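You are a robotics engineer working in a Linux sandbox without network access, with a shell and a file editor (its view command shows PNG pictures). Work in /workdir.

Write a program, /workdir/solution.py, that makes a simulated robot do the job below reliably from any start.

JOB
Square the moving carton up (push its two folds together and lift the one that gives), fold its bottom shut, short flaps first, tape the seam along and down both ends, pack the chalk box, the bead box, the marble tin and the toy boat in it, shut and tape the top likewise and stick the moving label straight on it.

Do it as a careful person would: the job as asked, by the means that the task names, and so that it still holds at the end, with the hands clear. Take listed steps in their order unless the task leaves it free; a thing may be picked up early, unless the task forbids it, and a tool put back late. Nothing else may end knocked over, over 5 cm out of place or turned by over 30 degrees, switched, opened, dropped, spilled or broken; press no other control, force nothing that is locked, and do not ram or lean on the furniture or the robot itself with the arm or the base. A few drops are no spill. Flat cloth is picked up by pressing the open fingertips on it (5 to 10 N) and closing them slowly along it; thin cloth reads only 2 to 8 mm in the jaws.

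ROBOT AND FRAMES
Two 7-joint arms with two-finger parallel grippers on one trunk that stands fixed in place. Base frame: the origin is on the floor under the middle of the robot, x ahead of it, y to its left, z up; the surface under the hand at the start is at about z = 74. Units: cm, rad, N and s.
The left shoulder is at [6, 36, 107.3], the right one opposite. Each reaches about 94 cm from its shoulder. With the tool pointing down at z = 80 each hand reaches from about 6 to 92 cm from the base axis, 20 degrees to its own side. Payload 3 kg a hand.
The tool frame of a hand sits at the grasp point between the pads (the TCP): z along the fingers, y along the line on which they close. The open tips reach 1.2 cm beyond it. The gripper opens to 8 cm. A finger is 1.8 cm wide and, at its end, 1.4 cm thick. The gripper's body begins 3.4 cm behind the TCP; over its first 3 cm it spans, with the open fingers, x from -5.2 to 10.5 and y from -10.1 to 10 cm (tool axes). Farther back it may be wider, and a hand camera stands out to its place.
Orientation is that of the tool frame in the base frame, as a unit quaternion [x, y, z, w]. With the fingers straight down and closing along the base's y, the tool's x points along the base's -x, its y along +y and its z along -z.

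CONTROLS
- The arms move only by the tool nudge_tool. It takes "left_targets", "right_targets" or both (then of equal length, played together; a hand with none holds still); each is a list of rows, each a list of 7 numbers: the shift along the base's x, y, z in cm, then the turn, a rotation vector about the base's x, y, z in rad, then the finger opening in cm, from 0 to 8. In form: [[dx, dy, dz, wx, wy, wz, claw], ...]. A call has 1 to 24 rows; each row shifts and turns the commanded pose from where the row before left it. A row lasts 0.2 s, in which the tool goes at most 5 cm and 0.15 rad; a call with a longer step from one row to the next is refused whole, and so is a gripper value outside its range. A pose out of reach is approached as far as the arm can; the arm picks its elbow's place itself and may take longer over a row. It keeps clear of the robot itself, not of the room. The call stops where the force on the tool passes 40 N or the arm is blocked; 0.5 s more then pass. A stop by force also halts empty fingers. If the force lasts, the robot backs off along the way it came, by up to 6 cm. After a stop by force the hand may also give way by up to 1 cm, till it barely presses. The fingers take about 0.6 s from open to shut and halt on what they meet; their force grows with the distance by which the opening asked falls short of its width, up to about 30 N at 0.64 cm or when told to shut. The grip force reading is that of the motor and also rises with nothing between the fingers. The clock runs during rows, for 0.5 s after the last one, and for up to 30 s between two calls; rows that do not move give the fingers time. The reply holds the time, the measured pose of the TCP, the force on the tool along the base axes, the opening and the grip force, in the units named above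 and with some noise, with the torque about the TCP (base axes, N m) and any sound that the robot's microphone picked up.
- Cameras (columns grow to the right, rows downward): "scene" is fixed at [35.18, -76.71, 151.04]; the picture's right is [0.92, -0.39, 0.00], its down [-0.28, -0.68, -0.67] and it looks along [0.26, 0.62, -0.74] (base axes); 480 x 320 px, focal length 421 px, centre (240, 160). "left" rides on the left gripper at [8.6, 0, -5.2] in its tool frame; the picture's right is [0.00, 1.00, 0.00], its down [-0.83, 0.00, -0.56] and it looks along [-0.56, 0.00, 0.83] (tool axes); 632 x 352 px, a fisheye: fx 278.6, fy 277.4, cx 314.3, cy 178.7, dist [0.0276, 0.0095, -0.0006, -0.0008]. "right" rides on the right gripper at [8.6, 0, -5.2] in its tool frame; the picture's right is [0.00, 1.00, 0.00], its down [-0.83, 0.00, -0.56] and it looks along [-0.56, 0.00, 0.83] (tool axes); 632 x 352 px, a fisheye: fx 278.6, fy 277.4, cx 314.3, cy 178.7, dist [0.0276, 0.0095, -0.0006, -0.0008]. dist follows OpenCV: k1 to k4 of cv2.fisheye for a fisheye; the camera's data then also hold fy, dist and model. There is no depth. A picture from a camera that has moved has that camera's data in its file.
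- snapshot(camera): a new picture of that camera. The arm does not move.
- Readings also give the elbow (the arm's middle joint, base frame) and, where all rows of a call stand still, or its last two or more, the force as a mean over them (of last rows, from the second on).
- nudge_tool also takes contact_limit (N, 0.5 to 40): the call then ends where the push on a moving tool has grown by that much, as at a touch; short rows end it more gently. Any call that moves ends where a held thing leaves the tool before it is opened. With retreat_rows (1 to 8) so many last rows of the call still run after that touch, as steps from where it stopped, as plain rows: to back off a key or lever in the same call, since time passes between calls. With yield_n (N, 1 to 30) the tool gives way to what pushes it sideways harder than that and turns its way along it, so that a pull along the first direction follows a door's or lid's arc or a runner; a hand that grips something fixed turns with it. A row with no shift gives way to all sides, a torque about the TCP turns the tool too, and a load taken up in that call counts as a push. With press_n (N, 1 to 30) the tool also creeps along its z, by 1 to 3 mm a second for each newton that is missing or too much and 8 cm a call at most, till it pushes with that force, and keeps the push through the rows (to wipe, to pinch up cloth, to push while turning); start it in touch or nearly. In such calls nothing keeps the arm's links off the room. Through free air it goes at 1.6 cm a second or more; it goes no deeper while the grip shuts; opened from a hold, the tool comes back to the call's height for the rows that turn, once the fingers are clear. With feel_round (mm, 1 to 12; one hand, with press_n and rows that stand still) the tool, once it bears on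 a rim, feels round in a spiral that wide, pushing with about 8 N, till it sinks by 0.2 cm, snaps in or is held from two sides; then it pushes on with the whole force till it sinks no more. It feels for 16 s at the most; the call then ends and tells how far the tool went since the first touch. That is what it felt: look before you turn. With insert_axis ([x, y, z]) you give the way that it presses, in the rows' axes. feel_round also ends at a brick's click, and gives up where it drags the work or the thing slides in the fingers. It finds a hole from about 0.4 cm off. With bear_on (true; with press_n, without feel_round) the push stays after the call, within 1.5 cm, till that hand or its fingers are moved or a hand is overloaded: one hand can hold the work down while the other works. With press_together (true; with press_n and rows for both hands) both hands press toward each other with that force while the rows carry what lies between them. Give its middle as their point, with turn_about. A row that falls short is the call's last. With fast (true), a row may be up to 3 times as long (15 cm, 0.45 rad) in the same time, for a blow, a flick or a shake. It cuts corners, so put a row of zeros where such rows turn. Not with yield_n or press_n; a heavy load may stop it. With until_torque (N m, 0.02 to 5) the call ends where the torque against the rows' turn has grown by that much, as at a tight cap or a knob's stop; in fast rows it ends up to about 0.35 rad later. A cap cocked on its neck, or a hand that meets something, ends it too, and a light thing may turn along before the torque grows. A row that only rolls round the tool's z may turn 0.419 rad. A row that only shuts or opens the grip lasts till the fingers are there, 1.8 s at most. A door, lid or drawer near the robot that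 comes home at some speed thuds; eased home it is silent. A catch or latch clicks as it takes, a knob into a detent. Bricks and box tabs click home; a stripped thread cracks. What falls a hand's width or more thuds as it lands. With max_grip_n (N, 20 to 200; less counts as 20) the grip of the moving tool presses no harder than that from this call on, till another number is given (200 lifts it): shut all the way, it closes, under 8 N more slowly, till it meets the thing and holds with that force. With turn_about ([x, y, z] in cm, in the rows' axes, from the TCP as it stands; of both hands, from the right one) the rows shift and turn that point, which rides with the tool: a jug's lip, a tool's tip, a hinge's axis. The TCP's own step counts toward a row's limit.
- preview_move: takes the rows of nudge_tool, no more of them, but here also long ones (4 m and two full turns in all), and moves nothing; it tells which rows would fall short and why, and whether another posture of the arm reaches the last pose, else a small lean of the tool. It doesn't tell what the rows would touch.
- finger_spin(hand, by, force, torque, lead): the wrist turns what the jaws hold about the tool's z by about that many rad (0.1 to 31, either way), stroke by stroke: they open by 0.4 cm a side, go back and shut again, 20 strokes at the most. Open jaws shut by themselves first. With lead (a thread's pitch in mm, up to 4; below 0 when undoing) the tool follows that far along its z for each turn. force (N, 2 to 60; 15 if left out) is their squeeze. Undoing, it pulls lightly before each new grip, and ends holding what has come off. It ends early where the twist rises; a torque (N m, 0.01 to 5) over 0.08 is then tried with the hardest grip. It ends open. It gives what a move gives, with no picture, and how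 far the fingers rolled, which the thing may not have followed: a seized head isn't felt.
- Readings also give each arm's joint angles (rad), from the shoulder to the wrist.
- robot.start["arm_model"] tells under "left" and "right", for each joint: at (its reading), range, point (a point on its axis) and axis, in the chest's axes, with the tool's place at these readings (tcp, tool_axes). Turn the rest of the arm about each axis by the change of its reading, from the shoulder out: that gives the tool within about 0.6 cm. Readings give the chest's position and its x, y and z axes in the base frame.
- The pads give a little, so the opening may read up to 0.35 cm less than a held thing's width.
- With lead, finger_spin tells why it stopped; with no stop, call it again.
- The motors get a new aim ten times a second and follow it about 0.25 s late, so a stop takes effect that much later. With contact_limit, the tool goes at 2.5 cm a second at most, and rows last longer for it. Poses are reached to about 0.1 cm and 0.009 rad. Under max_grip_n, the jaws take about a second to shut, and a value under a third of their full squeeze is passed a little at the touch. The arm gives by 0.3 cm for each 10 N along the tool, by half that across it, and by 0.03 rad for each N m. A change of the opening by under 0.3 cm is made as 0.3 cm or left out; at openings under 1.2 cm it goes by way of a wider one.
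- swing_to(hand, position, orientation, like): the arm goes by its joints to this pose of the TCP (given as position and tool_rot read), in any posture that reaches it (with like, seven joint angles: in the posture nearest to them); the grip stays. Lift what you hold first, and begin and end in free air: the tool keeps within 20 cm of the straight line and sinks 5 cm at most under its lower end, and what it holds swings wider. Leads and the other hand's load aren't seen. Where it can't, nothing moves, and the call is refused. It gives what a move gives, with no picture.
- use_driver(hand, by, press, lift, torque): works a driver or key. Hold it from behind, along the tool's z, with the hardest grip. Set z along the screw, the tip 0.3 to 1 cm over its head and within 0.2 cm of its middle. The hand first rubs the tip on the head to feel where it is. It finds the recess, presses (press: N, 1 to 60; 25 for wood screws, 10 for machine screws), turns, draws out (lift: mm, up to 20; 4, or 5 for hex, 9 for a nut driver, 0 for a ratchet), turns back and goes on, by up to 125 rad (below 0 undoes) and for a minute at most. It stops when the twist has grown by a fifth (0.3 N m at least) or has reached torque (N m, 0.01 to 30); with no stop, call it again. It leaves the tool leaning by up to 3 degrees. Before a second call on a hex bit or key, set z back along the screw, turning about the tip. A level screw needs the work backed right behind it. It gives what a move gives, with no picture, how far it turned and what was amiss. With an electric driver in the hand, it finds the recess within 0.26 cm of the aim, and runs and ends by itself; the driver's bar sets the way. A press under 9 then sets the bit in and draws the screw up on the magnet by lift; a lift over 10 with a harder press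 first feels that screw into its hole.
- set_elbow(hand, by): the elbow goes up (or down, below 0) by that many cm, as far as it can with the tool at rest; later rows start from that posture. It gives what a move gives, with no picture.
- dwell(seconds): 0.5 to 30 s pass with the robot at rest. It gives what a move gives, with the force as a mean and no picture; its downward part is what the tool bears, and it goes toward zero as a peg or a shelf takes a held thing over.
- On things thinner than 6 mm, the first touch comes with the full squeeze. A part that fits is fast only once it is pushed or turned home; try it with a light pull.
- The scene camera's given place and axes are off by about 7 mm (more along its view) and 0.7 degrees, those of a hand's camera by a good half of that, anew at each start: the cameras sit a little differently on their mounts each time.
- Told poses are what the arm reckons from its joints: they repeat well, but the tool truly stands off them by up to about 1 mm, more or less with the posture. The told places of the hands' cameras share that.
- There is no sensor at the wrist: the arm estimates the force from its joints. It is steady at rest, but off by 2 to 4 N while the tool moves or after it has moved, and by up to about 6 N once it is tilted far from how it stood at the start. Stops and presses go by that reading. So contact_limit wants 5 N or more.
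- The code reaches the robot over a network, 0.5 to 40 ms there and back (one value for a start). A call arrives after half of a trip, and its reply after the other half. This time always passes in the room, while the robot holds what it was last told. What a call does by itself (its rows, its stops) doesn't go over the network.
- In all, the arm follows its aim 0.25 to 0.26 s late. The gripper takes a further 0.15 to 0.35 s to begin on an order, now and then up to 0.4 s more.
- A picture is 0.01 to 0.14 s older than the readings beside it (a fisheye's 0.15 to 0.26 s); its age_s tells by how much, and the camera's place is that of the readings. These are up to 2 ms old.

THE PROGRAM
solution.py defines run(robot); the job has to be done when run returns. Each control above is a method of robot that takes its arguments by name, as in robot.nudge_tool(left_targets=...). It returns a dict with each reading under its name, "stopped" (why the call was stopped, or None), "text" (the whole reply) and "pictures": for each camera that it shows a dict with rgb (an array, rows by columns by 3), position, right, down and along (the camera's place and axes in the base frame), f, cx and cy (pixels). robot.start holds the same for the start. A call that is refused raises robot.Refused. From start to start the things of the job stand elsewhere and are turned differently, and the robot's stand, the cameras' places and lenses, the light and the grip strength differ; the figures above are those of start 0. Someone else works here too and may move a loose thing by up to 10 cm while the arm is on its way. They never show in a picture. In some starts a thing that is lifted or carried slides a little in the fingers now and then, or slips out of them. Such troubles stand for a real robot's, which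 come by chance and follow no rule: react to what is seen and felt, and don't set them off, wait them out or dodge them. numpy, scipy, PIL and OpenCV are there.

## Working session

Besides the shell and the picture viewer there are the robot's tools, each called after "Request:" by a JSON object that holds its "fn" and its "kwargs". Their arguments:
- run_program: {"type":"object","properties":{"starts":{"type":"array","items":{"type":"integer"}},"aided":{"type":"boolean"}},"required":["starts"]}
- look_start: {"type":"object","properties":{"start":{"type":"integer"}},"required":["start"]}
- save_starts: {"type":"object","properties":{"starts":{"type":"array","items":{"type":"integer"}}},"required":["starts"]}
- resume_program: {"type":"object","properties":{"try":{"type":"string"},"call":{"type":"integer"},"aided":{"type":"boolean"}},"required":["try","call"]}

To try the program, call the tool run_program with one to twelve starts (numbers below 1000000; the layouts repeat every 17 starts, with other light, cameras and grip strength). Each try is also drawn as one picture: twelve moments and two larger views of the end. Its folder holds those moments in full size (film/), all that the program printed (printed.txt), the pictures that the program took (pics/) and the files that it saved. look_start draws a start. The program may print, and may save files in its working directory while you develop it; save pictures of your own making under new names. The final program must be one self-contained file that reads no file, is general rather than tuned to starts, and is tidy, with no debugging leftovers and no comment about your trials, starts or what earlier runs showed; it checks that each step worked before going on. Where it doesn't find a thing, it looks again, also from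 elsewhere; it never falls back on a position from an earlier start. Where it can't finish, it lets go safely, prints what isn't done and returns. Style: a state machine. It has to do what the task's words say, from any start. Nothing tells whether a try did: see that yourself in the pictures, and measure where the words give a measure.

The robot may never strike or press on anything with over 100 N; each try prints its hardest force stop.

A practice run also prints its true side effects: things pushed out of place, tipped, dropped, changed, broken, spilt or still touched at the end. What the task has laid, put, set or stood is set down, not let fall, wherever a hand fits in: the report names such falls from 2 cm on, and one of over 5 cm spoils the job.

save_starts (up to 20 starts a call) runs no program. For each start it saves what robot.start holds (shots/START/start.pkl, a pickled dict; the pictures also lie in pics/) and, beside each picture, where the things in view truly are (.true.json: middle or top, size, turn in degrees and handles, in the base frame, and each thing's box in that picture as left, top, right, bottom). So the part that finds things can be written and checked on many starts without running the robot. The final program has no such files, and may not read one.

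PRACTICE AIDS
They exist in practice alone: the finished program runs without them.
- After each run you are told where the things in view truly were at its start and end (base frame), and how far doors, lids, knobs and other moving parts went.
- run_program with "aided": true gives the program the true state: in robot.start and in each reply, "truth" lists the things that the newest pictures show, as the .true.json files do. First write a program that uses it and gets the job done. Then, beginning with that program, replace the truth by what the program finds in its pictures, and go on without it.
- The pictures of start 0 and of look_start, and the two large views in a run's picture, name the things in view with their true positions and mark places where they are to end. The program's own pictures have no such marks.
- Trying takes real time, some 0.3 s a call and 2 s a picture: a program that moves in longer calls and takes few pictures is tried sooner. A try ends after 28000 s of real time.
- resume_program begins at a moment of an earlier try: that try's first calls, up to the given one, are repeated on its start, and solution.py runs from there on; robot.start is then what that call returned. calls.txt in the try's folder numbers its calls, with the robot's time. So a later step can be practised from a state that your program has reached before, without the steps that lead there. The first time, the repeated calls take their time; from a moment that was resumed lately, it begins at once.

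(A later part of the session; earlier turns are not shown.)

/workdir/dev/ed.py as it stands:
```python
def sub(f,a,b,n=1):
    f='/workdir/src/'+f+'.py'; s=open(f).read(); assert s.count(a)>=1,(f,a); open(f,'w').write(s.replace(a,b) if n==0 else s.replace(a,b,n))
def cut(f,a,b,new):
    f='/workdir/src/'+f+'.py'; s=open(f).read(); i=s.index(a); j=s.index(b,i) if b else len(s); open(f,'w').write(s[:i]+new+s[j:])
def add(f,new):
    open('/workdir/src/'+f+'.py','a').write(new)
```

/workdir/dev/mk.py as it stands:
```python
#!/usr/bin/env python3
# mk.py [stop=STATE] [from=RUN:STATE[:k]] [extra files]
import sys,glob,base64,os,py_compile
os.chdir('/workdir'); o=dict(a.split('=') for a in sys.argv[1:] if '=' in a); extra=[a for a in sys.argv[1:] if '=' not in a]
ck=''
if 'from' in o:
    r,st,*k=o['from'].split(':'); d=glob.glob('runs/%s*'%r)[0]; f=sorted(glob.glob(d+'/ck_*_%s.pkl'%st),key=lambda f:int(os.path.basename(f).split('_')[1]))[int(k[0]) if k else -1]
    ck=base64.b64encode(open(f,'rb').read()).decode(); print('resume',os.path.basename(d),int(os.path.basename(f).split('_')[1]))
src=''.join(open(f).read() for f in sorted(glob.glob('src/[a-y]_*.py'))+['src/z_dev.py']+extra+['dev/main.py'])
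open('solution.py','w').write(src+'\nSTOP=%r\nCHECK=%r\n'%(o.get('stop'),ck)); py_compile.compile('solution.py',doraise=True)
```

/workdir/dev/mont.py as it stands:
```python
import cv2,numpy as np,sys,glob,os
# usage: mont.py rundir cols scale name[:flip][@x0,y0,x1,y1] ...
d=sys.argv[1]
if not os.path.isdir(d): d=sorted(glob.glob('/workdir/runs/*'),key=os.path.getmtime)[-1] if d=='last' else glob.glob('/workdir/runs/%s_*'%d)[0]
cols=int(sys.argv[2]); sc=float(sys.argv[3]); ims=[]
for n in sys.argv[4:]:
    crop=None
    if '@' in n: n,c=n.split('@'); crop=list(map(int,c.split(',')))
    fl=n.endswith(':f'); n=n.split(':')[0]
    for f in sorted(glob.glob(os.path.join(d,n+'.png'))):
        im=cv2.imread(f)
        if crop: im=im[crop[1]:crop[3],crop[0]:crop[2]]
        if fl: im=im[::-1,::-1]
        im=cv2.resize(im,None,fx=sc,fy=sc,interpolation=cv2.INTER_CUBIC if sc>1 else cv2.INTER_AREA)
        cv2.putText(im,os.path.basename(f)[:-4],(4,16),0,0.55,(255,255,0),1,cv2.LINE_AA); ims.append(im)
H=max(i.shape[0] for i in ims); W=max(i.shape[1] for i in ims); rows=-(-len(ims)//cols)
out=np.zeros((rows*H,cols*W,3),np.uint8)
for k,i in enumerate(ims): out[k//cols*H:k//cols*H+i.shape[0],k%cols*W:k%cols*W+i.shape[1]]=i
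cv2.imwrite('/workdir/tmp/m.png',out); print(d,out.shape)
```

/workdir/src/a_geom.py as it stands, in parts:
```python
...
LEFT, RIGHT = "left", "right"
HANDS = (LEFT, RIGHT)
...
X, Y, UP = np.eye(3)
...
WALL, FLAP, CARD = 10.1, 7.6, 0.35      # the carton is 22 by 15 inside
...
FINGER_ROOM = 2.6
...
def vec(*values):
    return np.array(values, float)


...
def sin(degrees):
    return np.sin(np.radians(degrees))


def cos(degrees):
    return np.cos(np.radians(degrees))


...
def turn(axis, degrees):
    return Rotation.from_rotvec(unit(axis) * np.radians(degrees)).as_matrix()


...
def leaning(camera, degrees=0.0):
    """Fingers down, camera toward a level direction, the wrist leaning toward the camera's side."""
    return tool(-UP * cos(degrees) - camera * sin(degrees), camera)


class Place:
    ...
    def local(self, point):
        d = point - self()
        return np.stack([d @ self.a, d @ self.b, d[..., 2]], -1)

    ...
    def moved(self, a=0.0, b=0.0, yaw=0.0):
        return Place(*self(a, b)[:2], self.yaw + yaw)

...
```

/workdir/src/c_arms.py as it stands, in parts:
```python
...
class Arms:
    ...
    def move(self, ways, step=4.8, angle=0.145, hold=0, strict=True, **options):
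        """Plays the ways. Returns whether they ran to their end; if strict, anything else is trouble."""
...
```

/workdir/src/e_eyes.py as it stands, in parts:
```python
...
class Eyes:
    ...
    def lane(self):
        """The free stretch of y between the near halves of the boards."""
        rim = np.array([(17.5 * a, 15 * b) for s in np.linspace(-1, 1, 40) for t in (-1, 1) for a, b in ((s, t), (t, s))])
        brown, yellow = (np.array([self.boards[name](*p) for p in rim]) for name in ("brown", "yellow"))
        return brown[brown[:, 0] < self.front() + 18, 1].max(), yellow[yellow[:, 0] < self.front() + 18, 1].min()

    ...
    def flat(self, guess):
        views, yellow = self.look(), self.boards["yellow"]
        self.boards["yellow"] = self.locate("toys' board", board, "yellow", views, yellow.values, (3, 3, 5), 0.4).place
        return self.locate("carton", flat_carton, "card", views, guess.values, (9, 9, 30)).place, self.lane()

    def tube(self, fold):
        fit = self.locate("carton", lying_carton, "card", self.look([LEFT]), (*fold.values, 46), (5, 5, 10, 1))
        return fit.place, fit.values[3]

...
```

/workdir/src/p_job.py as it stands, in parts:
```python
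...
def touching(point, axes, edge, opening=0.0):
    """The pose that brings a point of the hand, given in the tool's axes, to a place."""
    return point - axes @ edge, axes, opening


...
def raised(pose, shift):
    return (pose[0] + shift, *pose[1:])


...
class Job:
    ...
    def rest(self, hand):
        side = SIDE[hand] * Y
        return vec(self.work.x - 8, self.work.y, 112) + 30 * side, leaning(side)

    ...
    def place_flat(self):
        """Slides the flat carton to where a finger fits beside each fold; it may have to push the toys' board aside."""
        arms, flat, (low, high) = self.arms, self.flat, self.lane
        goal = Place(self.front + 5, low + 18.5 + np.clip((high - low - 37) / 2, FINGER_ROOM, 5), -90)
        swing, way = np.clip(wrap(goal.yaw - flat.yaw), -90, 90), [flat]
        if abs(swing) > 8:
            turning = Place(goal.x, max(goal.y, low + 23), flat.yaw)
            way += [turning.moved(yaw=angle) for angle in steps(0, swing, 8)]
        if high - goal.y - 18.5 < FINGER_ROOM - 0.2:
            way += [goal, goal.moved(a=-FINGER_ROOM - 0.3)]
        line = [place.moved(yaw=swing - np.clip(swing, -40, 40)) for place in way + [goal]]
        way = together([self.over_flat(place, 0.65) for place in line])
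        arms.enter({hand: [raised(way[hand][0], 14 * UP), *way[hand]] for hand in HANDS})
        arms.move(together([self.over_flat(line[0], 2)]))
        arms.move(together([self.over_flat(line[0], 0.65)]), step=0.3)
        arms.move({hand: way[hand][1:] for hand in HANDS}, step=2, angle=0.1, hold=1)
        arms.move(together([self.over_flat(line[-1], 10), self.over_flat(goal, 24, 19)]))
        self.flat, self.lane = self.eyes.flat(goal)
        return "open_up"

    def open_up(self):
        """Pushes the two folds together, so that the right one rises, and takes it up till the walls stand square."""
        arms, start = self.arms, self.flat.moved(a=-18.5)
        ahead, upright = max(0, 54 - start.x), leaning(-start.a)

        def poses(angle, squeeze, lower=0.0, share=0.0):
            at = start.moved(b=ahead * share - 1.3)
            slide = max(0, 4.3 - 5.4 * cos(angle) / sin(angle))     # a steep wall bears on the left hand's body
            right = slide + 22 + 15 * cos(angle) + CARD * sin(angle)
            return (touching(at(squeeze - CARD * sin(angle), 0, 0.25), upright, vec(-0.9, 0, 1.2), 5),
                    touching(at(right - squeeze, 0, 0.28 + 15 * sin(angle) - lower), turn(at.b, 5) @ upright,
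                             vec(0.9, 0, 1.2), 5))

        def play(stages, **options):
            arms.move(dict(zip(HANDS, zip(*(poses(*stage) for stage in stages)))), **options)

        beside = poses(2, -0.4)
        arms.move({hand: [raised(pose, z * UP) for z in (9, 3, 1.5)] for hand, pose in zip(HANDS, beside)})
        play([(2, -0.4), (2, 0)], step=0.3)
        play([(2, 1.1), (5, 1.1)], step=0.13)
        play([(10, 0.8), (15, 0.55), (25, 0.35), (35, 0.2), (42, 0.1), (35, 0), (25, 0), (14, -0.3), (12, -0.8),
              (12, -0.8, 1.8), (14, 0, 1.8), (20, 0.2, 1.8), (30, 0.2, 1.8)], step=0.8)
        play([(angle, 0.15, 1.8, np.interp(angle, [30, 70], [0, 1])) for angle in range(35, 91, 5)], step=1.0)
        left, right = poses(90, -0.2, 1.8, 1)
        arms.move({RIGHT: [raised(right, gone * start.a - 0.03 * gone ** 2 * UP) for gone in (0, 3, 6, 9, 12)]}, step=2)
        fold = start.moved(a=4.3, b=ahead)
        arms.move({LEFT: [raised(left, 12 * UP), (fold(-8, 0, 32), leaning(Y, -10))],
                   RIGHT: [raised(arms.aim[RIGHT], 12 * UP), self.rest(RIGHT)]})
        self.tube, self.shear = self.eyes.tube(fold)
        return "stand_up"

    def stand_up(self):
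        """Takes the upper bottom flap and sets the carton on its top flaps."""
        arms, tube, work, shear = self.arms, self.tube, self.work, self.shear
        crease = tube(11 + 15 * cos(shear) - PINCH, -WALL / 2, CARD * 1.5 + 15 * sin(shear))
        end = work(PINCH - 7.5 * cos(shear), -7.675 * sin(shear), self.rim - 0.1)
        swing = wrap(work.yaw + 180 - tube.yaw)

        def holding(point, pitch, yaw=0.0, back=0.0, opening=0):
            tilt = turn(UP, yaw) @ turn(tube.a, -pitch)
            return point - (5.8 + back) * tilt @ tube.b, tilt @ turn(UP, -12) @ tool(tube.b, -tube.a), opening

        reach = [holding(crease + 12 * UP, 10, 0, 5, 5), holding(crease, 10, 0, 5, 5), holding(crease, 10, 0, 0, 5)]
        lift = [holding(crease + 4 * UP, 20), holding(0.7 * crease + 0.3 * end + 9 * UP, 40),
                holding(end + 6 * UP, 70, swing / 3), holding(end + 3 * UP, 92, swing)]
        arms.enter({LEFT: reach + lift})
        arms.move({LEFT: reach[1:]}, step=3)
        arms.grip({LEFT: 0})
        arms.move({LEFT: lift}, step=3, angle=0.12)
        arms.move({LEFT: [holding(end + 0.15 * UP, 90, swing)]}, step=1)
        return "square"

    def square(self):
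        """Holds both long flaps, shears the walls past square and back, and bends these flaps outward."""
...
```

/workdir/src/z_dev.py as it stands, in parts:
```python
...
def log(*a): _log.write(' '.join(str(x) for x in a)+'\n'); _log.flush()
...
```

Request:
{"fn": "run_program", "kwargs": {"starts": [0,7,8,9], "aided": true}}

```text
start 0: the program ran to its end; ended at 36 s after 21 calls; force stops 1, the hardest at 40 N; side effects: toys board is still touched; picture: runs/045_start0/film.png
truly, at the start (base frame, cm): moving carton middle [61.4, -2.2, 74.2], turned -95.0 degrees; chalk box middle [51.7, 17.0, 76.4], turned -4.0 degrees; moving carton inside top [56.9, -1.8, 81.8], turned -95.0 degrees; bead box middle [72.8, 25.5, 76.8], turned -4.0 degrees; marble tin middle [62.6, 25.2, 76.8], turned -91.0 degrees; toy boat middle [67.3, 16.6, 77.0], turned -5.0 degrees; moving label middle [68.9, -52.4, 82.6], turned -91.0 degrees; small yellow play board middle [61.4, 26.6, 74.5], turned -91.0 degrees; moving carton back bottom flap middle [51.1, -16.3, 75.1], turned to 0.0 degrees (shut 90.0, open 0.0); moving carton back wall middle [60.0, -17.1, 75.1], turned to 178.0 degrees (shut 90.0, open 0.0); moving carton right bottom flap middle [51.2, -19.8, 74.4], turned to -0.0 degrees (shut 90.0, open 0.0); moving carton right wall middle [59.6, -20.7, 74.4], turned to 2.0 degrees (shut 90.0, open 0.0); moving carton front bottom flap middle [52.5, -1.4, 74.2], turned to 0.0 degrees (shut 90.0, open 0.0); moving carton back top flap middle [68.8, -18.0, 75.1], turned to 0.0 degrees (shut 90.0, open 0.0); moving carton left bottom flap middle [53.3, 2.1, 74.8], turned to 0.0 degrees (shut 90.0, open 0.0); moving carton left wall middle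 [61.7, 1.3, 74.8], turned to 2.0 degrees (shut 90.0, open 0.0)
truly, at the end (base frame, cm): moving carton middle [49.8, 0.0, 74.2], turned -90.0 degrees; chalk box middle [51.8, 18.3, 76.4], turned -5.0 degrees; moving carton inside top [45.3, 0.0, 81.8], turned -90.0 degrees; bead box middle [73.0, 26.3, 76.8], turned -5.0 degrees; marble tin middle [62.8, 26.2, 76.8], turned -92.0 degrees; toy boat middle [67.4, 17.5, 77.0], turned -6.0 degrees; moving label middle [68.9, -52.4, 82.6], turned -91.0 degrees; moving carton left wall middle [49.8, 3.5, 74.8], turned to 2.0 degrees (shut 90.0, open 0.0); moving carton left bottom flap middle [41.3, 3.5, 74.8], turned to 0.0 degrees (shut 90.0, open 0.0); moving carton back wall middle [49.9, -15.0, 75.1], turned to 178.0 degrees (shut 90.0, open 0.0); moving carton left top flap middle [58.3, 3.5, 74.8], turned to 0.0 degrees (shut 90.0, open 0.0); moving carton back bottom flap middle [41.0, -15.0, 75.1], turned to 0.0 degrees (shut 90.0, open 0.0); moving carton front bottom flap middle [40.9, 0.0, 74.2], turned to 0.2 degrees (shut 90.0, open 0.0); moving carton back top flap middle [58.7, -15.0, 75.1], turned to 0.0 degrees (shut 90.0, open 0.0); moving carton front top flap middle [58.7, 0.0, 74.2], turned to 0.1 degrees (shut 90.0, open 0.0); red tape gun middle [62.2, -35.9, 78.0], turned -1.0 degrees
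truly, parts that move: moving carton back bottom flap turns from 90 (shut) to 0 (open) degrees: 0 at the start, 0 to 0 on the way, 0 at the end; moving carton back wall turns from 90 (shut) to 0 (open) degrees: 178 at the start, 178 to 178 on the way, 178 at the end; moving carton right bottom flap turns from 90 (shut) to 0 (open) degrees: -0 at the start, -0 to -0 on the way, 0 at the end; moving carton right wall turns from 90 (shut) to 0 (open) degrees: 2 at the start, 2 to 2 on the way, 2 at the end; moving carton front bottom flap turns from 90 (shut) to 0 (open) degrees: 0 at the start, 0 to 0.2 on the way, 0.2 at the end; moving carton back top flap turns from 90 (shut) to 0 (open) degrees: 0 at the start, 0 to 0 on the way, 0 at the end; moving carton left bottom flap turns from 90 (shut) to 0 (open) degrees: 0 at the start, 0 to 0 on the way, 0 at the end; moving carton left wall turns from 90 (shut) to 0 (open) degrees: 2 at the start, 2 to 2 on the way, 2 at the end

start 7: the program ran to its end; ended at 57 s after 26 calls; force stops 1, the hardest at 40 N; side effects: carton right is still touched; carton left is still touched; picture: runs/045_start7/film.png
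truly, at the start (base frame, cm): moving carton middle [47.8, 3.0, 74.2], turned -80.0 degrees; chalk box middle [63.7, 28.8, 76.4], turned 96.0 degrees; moving carton inside top [43.4, 2.3, 81.8], turned -80.0 degrees; bead box middle [51.7, 48.1, 76.8], turned 96.0 degrees; marble tin middle [53.7, 38.1, 76.8], turned 9.0 degrees; toy boat middle [61.4, 44.2, 77.0], turned 95.0 degrees; moving label middle [59.0, -47.7, 82.6], turned -88.0 degrees; small yellow play board middle [52.6, 36.6, 74.5], turned 9.0 degrees; moving carton back top flap middle [59.1, -10.2, 75.1], turned to 0.0 degrees (shut 90.0, open 0.0); moving carton leaflet middle [82.3, 5.7, 87.3], turned -92.0 degrees; moving carton back wall middle [50.4, -11.7, 75.1], turned to 178.0 degrees (shut 90.0, open 0.0); red tape gun middle [51.4, -31.6, 78.0], turned 2.0 degrees; moving carton left wall middle [47.2, 6.5, 74.8], turned to 2.0 degrees (shut 90.0, open 0.0); moving carton left bottom flap middle [38.9, 5.0, 74.8], turned to 0.0 degrees (shut 90.0, open 0.0); moving carton left top flap middle [55.6, 7.9, 74.8], turned to 0.0 degrees (shut 90.0, open 0.0); moving carton front top flap middle [56.6, 4.5, 74.2], turned to 0.0 degrees (shut 90.0, open 0.0)
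truly, at the end (base frame, cm): moving carton middle [42.3, 3.7, 74.3], turned -90.0 degrees; chalk box middle [63.7, 28.8, 76.4], turned 96.0 degrees; moving carton inside top [37.9, 3.8, 82.0], turned -90.0 degrees; marble tin middle [53.7, 38.1, 76.8], turned 9.0 degrees; toy boat middle [61.4, 44.2, 77.0], turned 95.0 degrees; moving label middle [59.0, -47.7, 82.6], turned -88.0 degrees; moving carton left wall middle [42.3, 8.7, 78.8], turned to 33.7 degrees (shut 90.0, open 0.0); moving carton left bottom flap middle [33.8, 8.7, 78.8], turned to 0.0 degrees (shut 90.0, open 0.0); moving carton back wall middle [42.3, -8.6, 83.1], turned to 146.3 degrees (shut 90.0, open 0.0); moving carton left top flap middle [50.8, 8.6, 78.8], turned to 0.0 degrees (shut 90.0, open 0.0); moving carton back bottom flap middle [33.4, -8.6, 83.1], turned to 0.0 degrees (shut 90.0, open 0.0); moving carton front bottom flap middle [33.4, 3.7, 74.3], turned to 0.2 degrees (shut 90.0, open 0.0); moving carton front top flap middle [51.2, 3.7, 74.3], turned to 0.1 degrees (shut 90.0, open 0.0); moving carton back top flap middle [51.2, -8.6, 83.1], turned to 0.0 degrees (shut 90.0, open 0.0); red tape gun middle [51.4, -31.6, 78.0], turned 2.0 degrees; small brown play board middle [51.8, -40.1, 74.5], turned -88.0 degrees
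truly, parts that move: moving carton back top flap turns from 90 (shut) to 0 (open) degrees: 0 at the start, 0 to 0 on the way, 0 at the end; moving carton back wall turns from 90 (shut) to 0 (open) degrees: 178 at the start, 146.3 to 178 on the way, 146.3 at the end; moving carton left wall turns from 90 (shut) to 0 (open) degrees: 2 at the start, 2 to 33.7 on the way, 33.7 at the end; moving carton left bottom flap turns from 90 (shut) to 0 (open) degrees: 0 at the start, 0 to 0 on the way, 0 at the end; moving carton left top flap turns from 90 (shut) to 0 (open) degrees: 0 at the start, 0 to 0 on the way, 0 at the end; moving carton front top flap turns from 90 (shut) to 0 (open) degrees: 0 at the start, 0 to 0.1 on the way, 0.1 at the end; moving carton back bottom flap turns from 90 (shut) to 0 (open) degrees: 0 at the start, 0 to 0 on the way, 0 at the end; moving carton front bottom flap turns from 90 (shut) to 0 (open) degrees: 0 at the start, 0 to 0.2 on the way, 0.2 at the end

start 8: the program ran to its end; ended at 56 s after 28 calls; force stops 0; side effects: none; picture: runs/045_start8/film.png
truly, at the start (base frame, cm): moving carton middle [71.0, -7.5, 74.2], turned -90.0 degrees; chalk box middle [83.8, 19.6, 76.4], turned 84.0 degrees; moving carton inside top [66.5, -7.5, 81.8], turned -90.0 degrees; bead box middle [76.2, 41.0, 76.8], turned 84.0 degrees; marble tin middle [76.1, 30.8, 76.8], turned -3.0 degrees; toy boat middle [84.9, 35.1, 77.0], turned 83.0 degrees; moving label middle [79.0, -59.8, 82.6], turned -90.0 degrees; moving carton back bottom flap middle [62.1, -22.5, 75.1], turned to 0.0 degrees (shut 90.0, open 0.0); moving carton back wall middle [71.0, -22.5, 75.1], turned to 178.0 degrees (shut 90.0, open 0.0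); small yellow play board middle [74.6, 29.6, 74.5], turned -3.0 degrees; moving carton front bottom flap middle [62.1, -7.5, 74.2], turned to 0.0 degrees (shut 90.0, open 0.0); moving carton left bottom flap middle [62.5, -4.0, 74.8], turned to 0.0 degrees (shut 90.0, open 0.0); moving carton left wall middle [71.0, -4.0, 74.8], turned to 2.0 degrees (shut 90.0, open 0.0); moving carton back top flap middle [79.9, -22.5, 75.1], turned to 0.0 degrees (shut 90.0, open 0.0); moving carton front top flap middle [79.9, -7.5, 74.2], turned to 0.0 degrees (shut 90.0, open 0.0); moving carton left top flap middle [79.5, -4.0, 74.8], turned to 0.0 degrees (shut 90.0, open 0.0)
truly, at the end (base frame, cm): moving carton middle [60.0, -6.1, 74.2], turned -89.0 degrees; chalk box middle [83.8, 19.6, 76.4], turned 84.0 degrees; moving carton inside top [55.6, -6.2, 81.8], turned -89.0 degrees; bead box middle [76.2, 41.0, 76.8], turned 84.0 degrees; marble tin middle [76.1, 30.8, 76.8], turned -3.0 degrees; toy boat middle [84.9, 35.1, 77.0], turned 83.0 degrees; moving label middle [79.0, -59.8, 82.6], turned -90.0 degrees; moving carton left wall middle [60.0, -2.1, 77.2], turned to 21.0 degrees (shut 90.0, open 0.0); moving carton left bottom flap middle [51.5, -2.2, 77.2], turned to 0.0 degrees (shut 90.0, open 0.0); moving carton left top flap middle [68.5, -1.9, 77.2], turned to 0.0 degrees (shut 90.0, open 0.0); moving carton back wall middle [60.2, -20.1, 80.0], turned to 159.0 degrees (shut 90.0, open 0.0); moving carton back bottom flap middle [51.3, -20.2, 80.0], turned to 0.0 degrees (shut 90.0, open 0.0); moving carton front bottom flap middle [51.1, -6.3, 74.2], turned to 0.2 degrees (shut 90.0, open 0.0); moving carton front top flap middle [68.9, -6.0, 74.2],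 turned to 0.1 degrees (shut 90.0, open 0.0); moving carton right wall middle [60.3, -24.2, 76.9], turned to 21.0 degrees (shut 90.0, open 0.0); moving carton right bottom flap middle [51.8, -24.3, 76.9], turned to 0.0 degrees (shut 90.0, open 0.0)
truly, parts that move: moving carton back bottom flap turns from 90 (shut) to 0 (open) degrees: 0 at the start, 0 to 0 on the way, 0 at the end; moving carton back wall turns from 90 (shut) to 0 (open) degrees: 178 at the start, 109.2 to 178 on the way, 159 at the end; moving carton front bottom flap turns from 90 (shut) to 0 (open) degrees: 0 at the start, 0 to 0.2 on the way, 0.2 at the end; moving carton left bottom flap turns from 90 (shut) to 0 (open) degrees: 0 at the start, 0 to 0 on the way, 0 at the end; moving carton left wall turns from 90 (shut) to 0 (open) degrees: 2 at the start, 2 to 70.9 on the way, 21 at the end; moving carton back top flap turns from 90 (shut) to 0 (open) degrees: 0 at the start, 0 to 0 on the way, 0 at the end; moving carton front top flap turns from 90 (shut) to 0 (open) degrees: 0 at the start, 0 to 0.1 on the way, 0.1 at the end; moving carton left top flap turns from 90 (shut) to 0 (open) degrees: 0 at the start, 0 to 0 on the way, 0 at the end

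start 9: the program ran to its end; ended at 69 s after 30 calls; force stops 0; side effects: none; picture: runs/045_start9/film.png
truly, at the start (base frame, cm): moving carton middle [51.9, -3.7, 74.2], turned -13.0 degrees; chalk box middle [47.4, 18.8, 76.4], turned -3.0 degrees; moving carton inside top [50.9, -8.1, 81.8], turned -13.0 degrees; bead box middle [68.4, 27.4, 76.8], turned -3.0 degrees; marble tin middle [58.2, 27.1, 76.8], turned -90.0 degrees; toy boat middle [63.0, 18.4, 77.0], turned -4.0 degrees; moving label middle [67.0, -53.0, 82.6], turned -89.0 degrees; moving carton left bottom flap middle [46.6, -11.2, 74.8], turned to 0.0 degrees (shut 90.0, open 0.0); moving carton front bottom flap middle [49.9, -12.4, 74.2], turned to 0.0 degrees (shut 90.0, open 0.0); moving carton left wall middle [48.5, -2.9, 74.8], turned to 2.0 degrees (shut 90.0, open 0.0); moving carton back bottom flap middle [64.5, -15.8, 75.1], turned to 0.0 degrees (shut 90.0, open 0.0); moving carton back wall middle [66.5, -7.1, 75.1], turned to 178.0 degrees (shut 90.0, open 0.0); moving carton left top flap middle [50.4, 5.3, 74.8], turned to 0.0 degrees (shut 90.0, open 0.0); red tape gun middle [59.7, -36.7, 78.0], turned 1.0 degrees; moving carton front top flap middle [53.9, 4.9, 74.2], turned to 0.0 degrees (shut 90.0, open 0.0); small yellow play board middle [56.9, 28.5, 74.5], turned -90.0 degrees
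truly, at the end (base frame, cm): chalk box middle [47.5, 19.9, 76.4], turned -5.0 degrees; moving carton inside top [50.3, -0.4, 81.8], turned -87.0 degrees; bead box middle [68.8, 27.9, 76.8], turned -5.0 degrees; marble tin middle [58.6, 27.8, 76.8], turned -92.0 degrees; toy boat middle [63.1, 19.1, 77.0], turned -6.0 degrees; moving label middle [67.0, -53.0, 82.6], turned -89.0 degrees; moving carton left wall middle [54.6, 3.9, 77.4], turned to 22.5 degrees (shut 90.0, open 0.0); moving carton left bottom flap middle [46.1, 3.5, 77.4], turned to 0.0 degrees (shut 90.0, open 0.0); moving carton left top flap middle [63.1, 4.3, 77.4], turned to 0.4 degrees (shut 90.0, open 0.0); small yellow play board middle [57.4, 29.3, 74.5], turned -92.0 degrees; moving carton front bottom flap middle [45.9, -0.6, 74.2], turned to 0.1 degrees (shut 90.0, open 0.0); red tape gun middle [59.7, -36.7, 78.0], turned 1.0 degrees; moving carton front top flap middle [63.6, 0.2, 74.2], turned to 0.1 degrees (shut 90.0, open 0.0); moving carton back bottom flap middle [46.6, -14.5, 80.3], turned to 0.5 degrees (shut 90.0, open 0.0); moving carton back wall middle [55.4, -14.1, 80.3], turned to 157.5 degrees (shut 90.0, open 0.0); moving carton right bottom flap middle [47.1, -18.6, 77.0], turned to -0.1 degrees (shut 90.0, open 0.0)
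truly, parts that move: moving carton left bottom flap turns from 90 (shut) to 0 (open) degrees: 0 at the start, 0 to 0 on the way, 0 at the end; moving carton front bottom flap turns from 90 (shut) to 0 (open) degrees: 0 at the start, 0 to 0.1 on the way, 0.1 at the end; moving carton left wall turns from 90 (shut) to 0 (open) degrees: 2 at the start, 2 to 74.6 on the way, 22.5 at the end; moving carton back bottom flap turns from 90 (shut) to 0 (open) degrees: 0 at the start, 0 to 0.5 on the way, 0.5 at the end; moving carton back wall turns from 90 (shut) to 0 (open) degrees: 178 at the start, 105.5 to 178 on the way, 157.5 at the end; moving carton left top flap turns from 90 (shut) to 0 (open) degrees: 0 at the start, 0 to 0.4 on the way, 0.4 at the end; moving carton front top flap turns from 90 (shut) to 0 (open) degrees: 0 at the start, 0 to 0.1 on the way, 0.1 at the end; moving carton back top flap turns from 90 (shut) to 0 (open) degrees: 0 at the start, 0 to 0 on the way, 0 at the end
```

```bash
cd /workdir; for s in 0 7 8 9; do echo "--- $s"; sed -n '/== place_flat/,$p' runs/045_start$s/log.txt | grep -v '^  File\|^    \|^Traceback' | tail -n 11 | sed 's/ q\[[^]]*\]//g' | cut -c1-260; done
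```

```text
--- 0
#15 27s L[61.7 1.4 76.2] F[-3.5 4.5 9.9] o2.0 R[59.6 -20.6 76.5] F[-4.8 -0.2 15.2] o2.0 
#16 30s L[49.7 3.4 76.2] F[-0.5 6.9 11.1] o2.0 R[49.8 -18.5 76.5] F[0.5 6.2 14.7] o2.0 
#17 31s L[49.5 11.2 99.1] F[-1.0 -0.2 1.3] o2.0 R[49.6 -26.8 99.1] F[-0.8 2.2 -1.2] o2.0 
   fit [61.3 28.0 -1.7] 0.83
   fit [49.6 -7.5 -89.6] 0.90
   A bw=178 lw=2 rw=2 ([49.8, -0.2, 74.2], -90.0, 0) [45.4, -0.2, 81.8]
== open_up 19 31s
#20 34s L[48.1 12.4 76.9] F[-1.7 0.5 0.2] o5.0 R[48.5 -27.4 77.3] F[-0.9 2.2 1.1] o5.0 
#21 36s L[48.3 12.1 76.2] F[-2.2 -0.6 3.4] o5.0 R[48.5 -27.2 75.9] F[-1.2 1.4 -1.1] o5.0 stopped in row 7 (left hand): the force on the tool passed its limit at 40 N (the readings are from after the stop); the commanded pose is now the measured one
<run_path>.Trouble: a move ended early (stopped in row 7 (left hand): the force on the tool passed its limit at 40 N (the readings are from after the stop); the commanded pose is now the measured one)

--- 7
   A bw=178 lw=2 ([39.5, 3.6, 74.2], -90.0, 0) [35.0, 3.6, 81.8]
== open_up 20 38s
#21 41s L[38.3 15.8 76.8] F[1.6 1.1 1.6] o5.0 R[38.1 -23.8 77.4] F[0.6 -0.9 1.9] o5.0 
#22 43s L[38.4 15.4 75.3] F[1.9 3.2 2.2] o5.0 R[38.1 -23.5 76.0] F[0.2 -3.1 1.8] o5.0 
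#23 46s L[38.5 15.3 75.3] F[-0.9 32.0 8.1] o5.0 R[38.1 -23.5 76.8] F[0.5 -30.7 1.6] o5.0 
#24 52s L[38.4 15.6 75.3] F[-1.0 0.4 0.0] o5.0 R[38.1 -22.7 80.4] F[0.7 0.2 -0.7] o5.0 
#25 55s L[38.4 15.6 75.2] F[-3.4 7.5 2.6] o5.0 R[38.1 -21.8 81.1] F[1.7 -11.7 2.4] o5.0 
#26 57s L[41.1 15.8 75.3] F[1.3 3.8 -0.1] o5.0 R[40.9 -20.8 82.9] F[0.1 -2.9 -1.6] o5.0 stopped in row 7 (left hand): the force on the tool passed its limit at 40 N (the readings are from after the stop); the commanded pose is now the measured one
else getattr(job,state)()
<run_path>.Trouble: a move ended early (stopped in row 7 (left hand): the force on the tool passed its limit at 40 N (the readings are from after the stop); the commanded pose is now the measured one)

--- 8
#23 44s L[58.3 6.1 75.4] F[-1.0 10.1 0.9] o5.0 R[58.5 -31.5 81.1] F[0.4 -8.6 0.1] o5.0 
#24 47s L[58.5 7.1 76.0] F[-4.1 33.6 14.4] o5.0 R[58.6 -23.7 88.9] F[-2.5 -25.2 8.7] o5.0 
#25 50s R[58.5 -35.0 84.2] F[0.4 0.7 0.1] o5.0 
#26 55s L[59.5 8.4 105.1] F[0.3 2.3 -0.7] o5.0 R[56.5 -35.2 111.0] F[-0.1 -0.1 -1.3] o5.0 
#27 56s L[59.5 8.6 105.9] F[1.3 2.0 -1.2] o5.0 R[56.3 -35.2 111.8] F[0.5 -1.0 -1.0] o5.0 
   fit [59.8 -1.7 -90.4 45.9] 0.15
   fit [59.6 5.0 -88.8 45.9] 0.59
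   fit [59.2 5.0 -88.7 45.9] 0.58
   A bw=159 lw=21 ([60.0, -6.1, 74.2], -89.0, 0) [55.6, -6.2, 81.8]
<run_path>.Trouble: the carton is not where it should be

--- 9
#25 56s L[44.9 11.4 75.4] F[-1.1 7.8 -0.6] o5.0 R[47.0 -26.0 81.1] F[1.6 -9.3 2.6] o5.0 
#26 60s L[52.9 12.7 76.2] F[-4.2 27.5 20.4] o5.0 R[54.4 -17.5 88.7] F[2.1 -19.6 4.5] o5.0 
#27 63s R[54.9 -29.2 84.3] F[0.1 -1.0 1.7] o5.0 
#28 68s L[53.7 14.5 105.0] F[1.7 1.1 -1.6] o5.0 R[50.2 -33.7 111.1] F[-0.1 0.8 -0.1] o5.0 
#29 69s L[53.7 14.6 105.9] F[1.6 -0.5 -1.3] o5.0 R[50.1 -34.0 111.9] F[0.0 -0.3 1.0] o5.0 
   fit [54.6 3.8 -88.6 45.9] 0.15
   fit [55.3 11.3 -86.9 45.9] 0.56
   fit [55.0 11.2 -86.9 45.9] 0.57
   A bw=158 lw=22 False [50.3, -0.4, 81.8]
<run_path>.Trouble: the carton is not where it should be
```

```bash
cd /workdir; grep -l "115" runs/0[012]*_start5/solution.py | tr '\n' ' '; echo; f=$(grep -l "115" runs/0[012]*_start5/solution.py | tail -1); for f in $(grep -l "115" runs/0[012]*_start5/solution.py | tail -2); do echo "## $f"; awk '/^def run/,0' $f | cut -c1-250 | head -32; done; python3 dev/mont.py runs/045_start7 2 1 'film/11*' '019*'
```

```text
runs/016_start5/solution.py runs/017_start5/solution.py runs/018_start5/solution.py 
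## runs/017_start5/solution.py
def run(robot):
    b=Bot(robot)
    c=b.truth['moving carton']; o=V(*c['centre'][:2],74); Y=Rz(c['yaw']); e1,e2,up=Y.T
    W=lambda a,z,d=0: o+a*e1+z*up+d*e2
    RL=frame(-up,x=-e1); RR=rot(e2,5)@RL
    EL=V(-.9,0,1.2); ER=V(.9,0,1.2)
    HULL=np.array([[-.9,0,1.2],[-3.2,0,-3.4],[-5.2,0,-4],[-5.2,0,-7.5]])
    tl=lambda a,z,Rm=RL:(W(a,z)-Rm@EL,Rm,5); tr=lambda a,z,Rm=RR:(W(a,z)-Rm@ER,Rm,5)
    b.go({L:[tl(-12,16),tl(-12,2)],R:[tr(27,16),tr(27,2)]})
    b.go({L:[tl(-12,.15),tl(-11.1,.15)],R:[tr(27,.8),tr(26.1,.8)]},step=1,hold=2,log=False)
    def poses(th,s,dz,gap=0):
        t=np.radians(th); lam=np.interp(th,[35,70],[0,24]); Rl=rot(e2,-lam)@RL
        z=.15+1.8*np.sin(np.radians(lam))+(0.2 if lam else 0); a=-11-.35*np.sin(t)
        n=-np.sin(t)*e1+np.cos(t)*up
        P=W(a,z)+(HULL[1:]-EL)@Rl.T; d=((P-W(-11,.35))@n-.35).min()
        if d<0: a+=d/np.sin(t)
        cx=11+15*np.cos(t)+.35*np.sin(t)+(dz*np.tan(t-np.pi/2) if th>90 else 0)
        return tl(a+s-gap,z,Rl),tr(cx-s+gap,0.28+15*np.sin(t)-dz)
    def path(pts,step,name=None):
        ps=[poses(*p) for p in pts]
        b.go({L:[p[0] for p in ps],R:[p[1] for p in ps]},step=step,hold=2); b.ang('scene',name)
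    path([(2,1.1,0),(5,1.1,0)],.12)
    path([(10,.8,0),(15,.55,0),(25,.35,0),(35,.2,0),(45,.1,0)],.5,'a45')
    path([(35,0,0),(25,0,0),(14,0,0,.3),(12,0,0,.8),(12,0,1.8,.8)],.7)
    path([(14,0,1.8),(20,.2,1.8),(30,.2,1.8),(45,.2,1.8)],.7)
    path([(55,.1,1.8),(65,.1,1.8),(75,.1,1.8)],.7,'a75')
    path([(85,.1,1.8),(95,.1,1.8)],.7,'a95')
    path([(105,.1,1.8),(115,.1,1.8)],.7,'a115')
    b.snap(L,'l1'); b.snap(R,'r1')
    path([(105,0,1.8),(95,0,1.8),(85,0,1.8),(80,0,1.8,1)],.7,'a80')
    b.take(robot.dwell(seconds=5)); b.ang()
## runs/018_start5/solution.py
def run(robot):
    b=Bot(robot)
    c={'centre':[53.4,-5.2],'yaw':-92}; o=V(*c['centre'][:2],74); Y=Rz(c['yaw']); e1,e2,up=Y.T
    W=lambda a,z,d=0: o+a*e1+z*up+d*e2
    RL=frame(-up,x=-e1); RR=rot(e2,5)@RL
    EL=V(-.9,0,1.2); ER=V(.9,0,1.2)
    HULL=np.array([[-.9,0,1.2],[-3.2,0,-3.4],[-5.2,0,-4],[-5.2,0,-7.5]])
    tl=lambda a,z,Rm=RL:(W(a,z)-Rm@EL,Rm,5); tr=lambda a,z,Rm=RR:(W(a,z)-Rm@ER,Rm,5)
    def poses(th,s,dz,gap=0):
        t=np.radians(th); lam=np.interp(th,[35,70],[0,24]); Rl=rot(e2,-lam)@RL
        z=.15+1.8*np.sin(np.radians(lam))+(0.2 if lam else 0); a=-11-.35*np.sin(t)
        n=-np.sin(t)*e1+np.cos(t)*up
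        P=W(a,z)+(HULL[1:]-EL)@Rl.T; d=((P-W(-11,.35))@n-.35).min()
        if d<0: a+=d/np.sin(t)
        cx=11+15*np.cos(t)+.35*np.sin(t)+(dz*np.tan(t-np.pi/2) if th>90 else 0)
        return tl(a+s-gap,z,Rl),tr(cx-s+gap,0.28+15*np.sin(t)-dz)
    def path(pts,step,name=None):
        ps=[poses(*p) for p in pts]
        b.go({L:[p[0] for p in ps],R:[p[1] for p in ps]},step=step,hold=2); b.ang('scene',name)
    b.ang()
    for k in range(3): b.take(robot.dwell(seconds=10)); b.log([L,R]); b.ang()
    path([(105,0,1.8),(95,0,1.8),(85,0,1.8),(80,0,1.8,1),(70,0,1.8,2)],.7,'a80')
    b.take(robot.dwell(seconds=20)); b.ang()
    for top in (115,125):
        path([(80,0,1.8),(90,0,2.8),(100,0,3.3),(110,0,3.3),(top,0,3.3)],.7,'a%d'%top)
        path([(105,0,3.3),(95,0,3.3),(85,0,3.3),(80,0,2.8,1),(70,0,2.8,2)],.7,'a80')
runs/045_start7 (400, 1280, 3)
```

View /workdir/tmp/m.png

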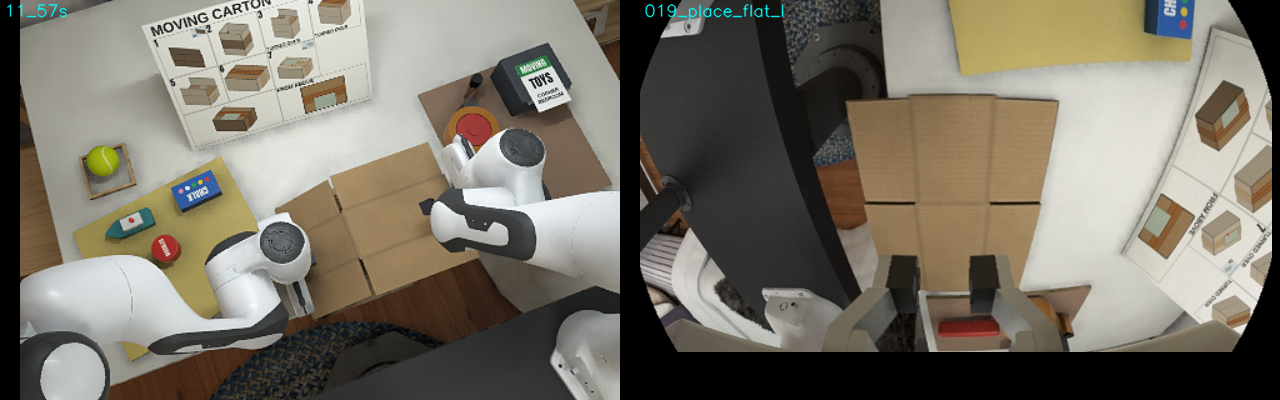

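```bash
cd /workdir; for r in 017 018; do echo "## $r"; cat runs/${r}_start5/log.txt runs/${r}_start5/printed.txt 2>/dev/null | sed 's/ e\[[^]]*\]//g; s/ q\[[^]]*\]//g' | cut -c1-170 | tail -n 22; done
```

```text
## 017
#1 L[53.7 7.7 77.2] F[0.6 1.2 1.4] o5.0 R[52.5 -33.2 77.1] F[0.9 2.2 2.7] o5.0
#3 L[53.9 6.7 75.3] F[0.7 27.5 7.4] o5.0 R[52.5 -32.0 76.7] F[-0.6 -22.9 1.5] o5.0
   A bw=174.9 lw=5.1 ([53.4, -5.2, 74.2], -92.0, 0)
#6 L[53.7 7.0 75.6] F[1.7 5.1 1.4] o5.0 R[52.6 -28.0 86.0] F[1.6 -2.8 -0.2] o5.0
   A bw=136.4 lw=43.6 ([53.3, -5.1, 74.5], -92.0, 1)
#8 L[53.8 7.5 75.4] F[2.8 0.7 1.3] o5.0 R[52.4 -32.7 76.6] F[1.4 -0.1 1.1] o5.0
   A bw=166.0 lw=14.0 ([53.3, -5.1, 74.2], -92.0, 0)
#10 L[53.8 7.0 75.6] F[1.2 6.5 -1.2] o5.0 R[52.6 -28.0 84.2] F[0.7 -3.2 3.4] o5.0
   A bw=134.7 lw=45.3 ([53.3, -5.2, 74.4], -92.0, 1)
#12 L[53.7 7.3 75.9] F[1.2 1.7 0.6] o5.0 R[52.8 -21.3 88.1] F[-0.9 -0.3 2.1] o5.0
   A bw=103.1 lw=76.9 rw=76.9 ([53.3, -5.1, 74.6], -92.0, 2)
#14 L[53.9 9.9 75.9] F[2.2 5.2 2.0] o5.0 R[53.0 -16.4 88.5] F[-0.3 -6.4 2.5] o5.0
   A bw=96.3 lw=83.7 rw=83.7 ([53.3, -4.3, 75.5], -92.0, 7)
#16 L[54.0 13.0 75.8] F[3.1 12.3 -2.0] o5.0 R[53.2 -12.3 87.1] F[-0.6 -10.8 3.6] o5.0
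   A bw=69.1 lw=110.9 rw=110.9 ([53.4, -4.2, 75.5], -92.0, 3)
#20 L[53.8 8.9 75.9] F[1.2 1.0 -0.7] o5.0 R[52.9 -21.1 88.3] F[0.4 2.0 -0.2] o5.0
   A bw=109.9 lw=70.1 rw=70.1 ([53.3, -3.8, 74.2], -92.0, 0)
   A bw=109.9 lw=70.1 rw=70.1 ([53.3, -3.7, 74.2], -92.0, 0)
## 018
   A bw=69.1 lw=110.9 rw=110.9 ([53.4, -4.2, 75.5], -92.0, 3)
#2 L[53.9 12.7 75.8] F[1.9 6.3 -0.4] o5.0 R[53.1 -11.9 87.2] F[0.1 -1.7 1.6] o5.0
   A bw=64.7 lw=115.3 rw=115.3 ([53.3, -4.7, 74.5], -92.0, 2)
#4 L[53.9 12.7 75.8] F[1.8 6.1 -0.4] o5.0 R[53.1 -11.9 87.2] F[0.0 -1.7 1.6] o5.0
   A bw=64.5 lw=115.5 rw=115.5 ([53.2, -4.7, 74.5], -92.0, 2)
#6 L[53.9 12.7 75.8] F[1.9 6.1 -0.4] o5.0 R[53.1 -11.9 87.2] F[0.1 -1.5 1.7] o5.0
   A bw=64.4 lw=115.6 rw=115.6 ([53.2, -4.7, 74.5], -92.0, 2)
#8 L[53.8 9.0 75.9] F[0.3 1.6 1.3] o5.0 R[52.7 -24.2 87.7] F[0.2 0.4 1.4] o5.0
   A bw=111.7 lw=68.3 rw=68.3 ([53.3, -6.5, 74.2], -92.0, 0)
   A bw=111.7 lw=68.3 rw=68.3 ([53.3, -6.5, 74.2], -92.0, 0)
#12 L[54.0 12.6 75.8] F[2.1 9.2 0.5] o5.0 R[53.1 -12.6 85.7] F[1.0 -7.9 1.5] o5.0
   A bw=64.6 lw=115.5 rw=115.5 ([53.5, -4.7, 74.5], -92.0, 2)
#14 L[53.8 9.0 75.9] F[3.1 2.3 2.1] o5.0 R[52.7 -24.2 86.8] F[0.5 1.7 1.6] o5.0
   A bw=112.1 lw=67.9 ([53.3, -6.4, 74.2], -92.0, 0)
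#17 L[54.0 14.9 75.8] F[1.7 1.5 0.7] o5.0 R[53.2 -10.8 84.6] F[0.2 -2.6 4.1] o5.0
   A bw=55.9 lw=124.1 rw=124.1 ([53.5, -3.8, 74.8], -92.0, 3)
#20 L[53.7 9.0 75.9] F[3.0 0.2 1.0] o5.0 R[52.7 -24.1 86.8] F[0.7 3.6 0.6] o5.0
   A bw=108.6 lw=71.4 ([53.3, -6.8, 74.2], -92.0, 0)
```

```bash
cd /workdir; python3 - <<'E'
exec(open('dev/ed.py').read())
f='p_job'
cut(f,'    def open_up','    def stand_up','''    def open_up(self):
        """Pushes the two folds together, so that the right one rises, and takes it on till the walls are past square.

        The left hand has to lean away from the rising wall; the carton slides right so that it stays off the toys.
        """
        arms, start = self.arms, self.flat.moved(a=-18.5)
        aside, ahead = max(0, 13.5 - (self.lane[1] - start.y)), max(0, 54 - start.x)
        body = np.array([[-4.3, 0, -5.2], [-4.3, 0, -8.7]])

        def poses(angle, squeeze, lower=0.0, share=0.0):
            at = start.moved(aside * share * np.interp(angle, [30, 55], [0, 1]), ahead * share - 1.3)
            lean = np.clip(angle - 46, 0, 28)
            axes, height = leaning(-at.a, lean), np.interp(angle, [10, 25], [0.25, 0.55]) + 2.3 * sin(lean)
            corners = at.local(at(0, 0, height - CARD) + body @ axes.T)
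            fold = CARD * sin(angle) + max(0, *(corners[:, 0] - corners[:, 2] * cos(angle) / sin(angle)))
            right = fold + 22 + 15 * cos(angle) + CARD * sin(angle) + lower * max(0, -cos(angle))
            return (touching(at(squeeze, 0, height), axes, vec(-0.9, 0, 1.2), 5),
                    touching(at(right - squeeze, 0, 0.28 + 15 * sin(angle) - lower), turn(at.b, 5) @ leaning(-at.a),
                             vec(0.9, 0, 1.2), 5))

        def play(stages, **options):
            arms.move(dict(zip(HANDS, zip(*(poses(*stage) for stage in stages)))), **options)

        beside = poses(2, -0.3)
        arms.move({hand: [raised(pose, z * UP) for z in (9, 3, 1.5)] for hand, pose in zip(HANDS, beside)})
        play([(2, -0.3), (2, 0)], step=0.3)
        play([(2, 1.1), (5, 1.1)], step=0.13)
        play([(10, 0.8), (15, 0.55), (25, 0.35), (35, 0.2), (42, 0.1), (35, 0), (25, 0), (14, -0.3), (12, -0.8),
              (12, -0.8, 1.8), (14, 0, 1.8), (20, 0.2, 1.8), (30, 0.2, 1.8)], step=0.8)
        play([(angle, 0.15, 1.8, np.interp(angle, [30, 50], [0, 1])) for angle in range(35, 76, 5)], step=1.0)
        play([(angle, 0.2, 2.4, 1) for angle in (80, 85, 90, 95, 100, 104)], step=0.6, hold=6)
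        play([(angle, 0, 2.4, 1) for angle in range(100, 49, -10)] + [(44, -0.3, 2.4, 1)], step=1.5)
        fold = start.moved(a=0.8 * aside, b=ahead)
        arms.move({LEFT: [raised(arms.aim[LEFT], 12 * UP), (fold(-8, 0, 32), leaning(Y, -10))],
                   RIGHT: [raised(arms.aim[RIGHT], 12 * UP), self.rest(RIGHT)]})
        self.tube, self.shear = self.eyes.tube(fold)
        return "stand_up"

''')
sub(f,'goal.moved(a=-FINGER_ROOM - 0.3)]','goal.moved(a=-FINGER_ROOM - 1.2)]')
sub(f,'if high - goal.y - 18.5 < FINGER_ROOM - 0.2:','if high - goal.y - 18.5 < FINGER_ROOM + 0.5:')
sub('e_eyes','(*fold.values, 46), (5, 5, 10, 1))','(*fold.values, 50), (5, 5, 10, 5))')
E
python3 dev/mk.py; cat > dev/lg.sh <<'E'
#!/bin/bash
# lg.sh RUN STARTS FROMSTATE [n]
r=$1; for s in $2; do echo "--- $s"; sed -n "/== $3/,\$p" /workdir/runs/${r}_start$s/log.txt | grep -v '^  File\|^      \|^    [a-z^~]\|^Traceback' | tail -n ${4:-200} | sed "${Q:-s/ q\[[^]]*\]//g}; s/ (the readings are.*//; s/, approached as far as the arm can//" | cut -c1-${W:-200}; done
E
chmod +x dev/lg.sh
```

```text
(no output)
```

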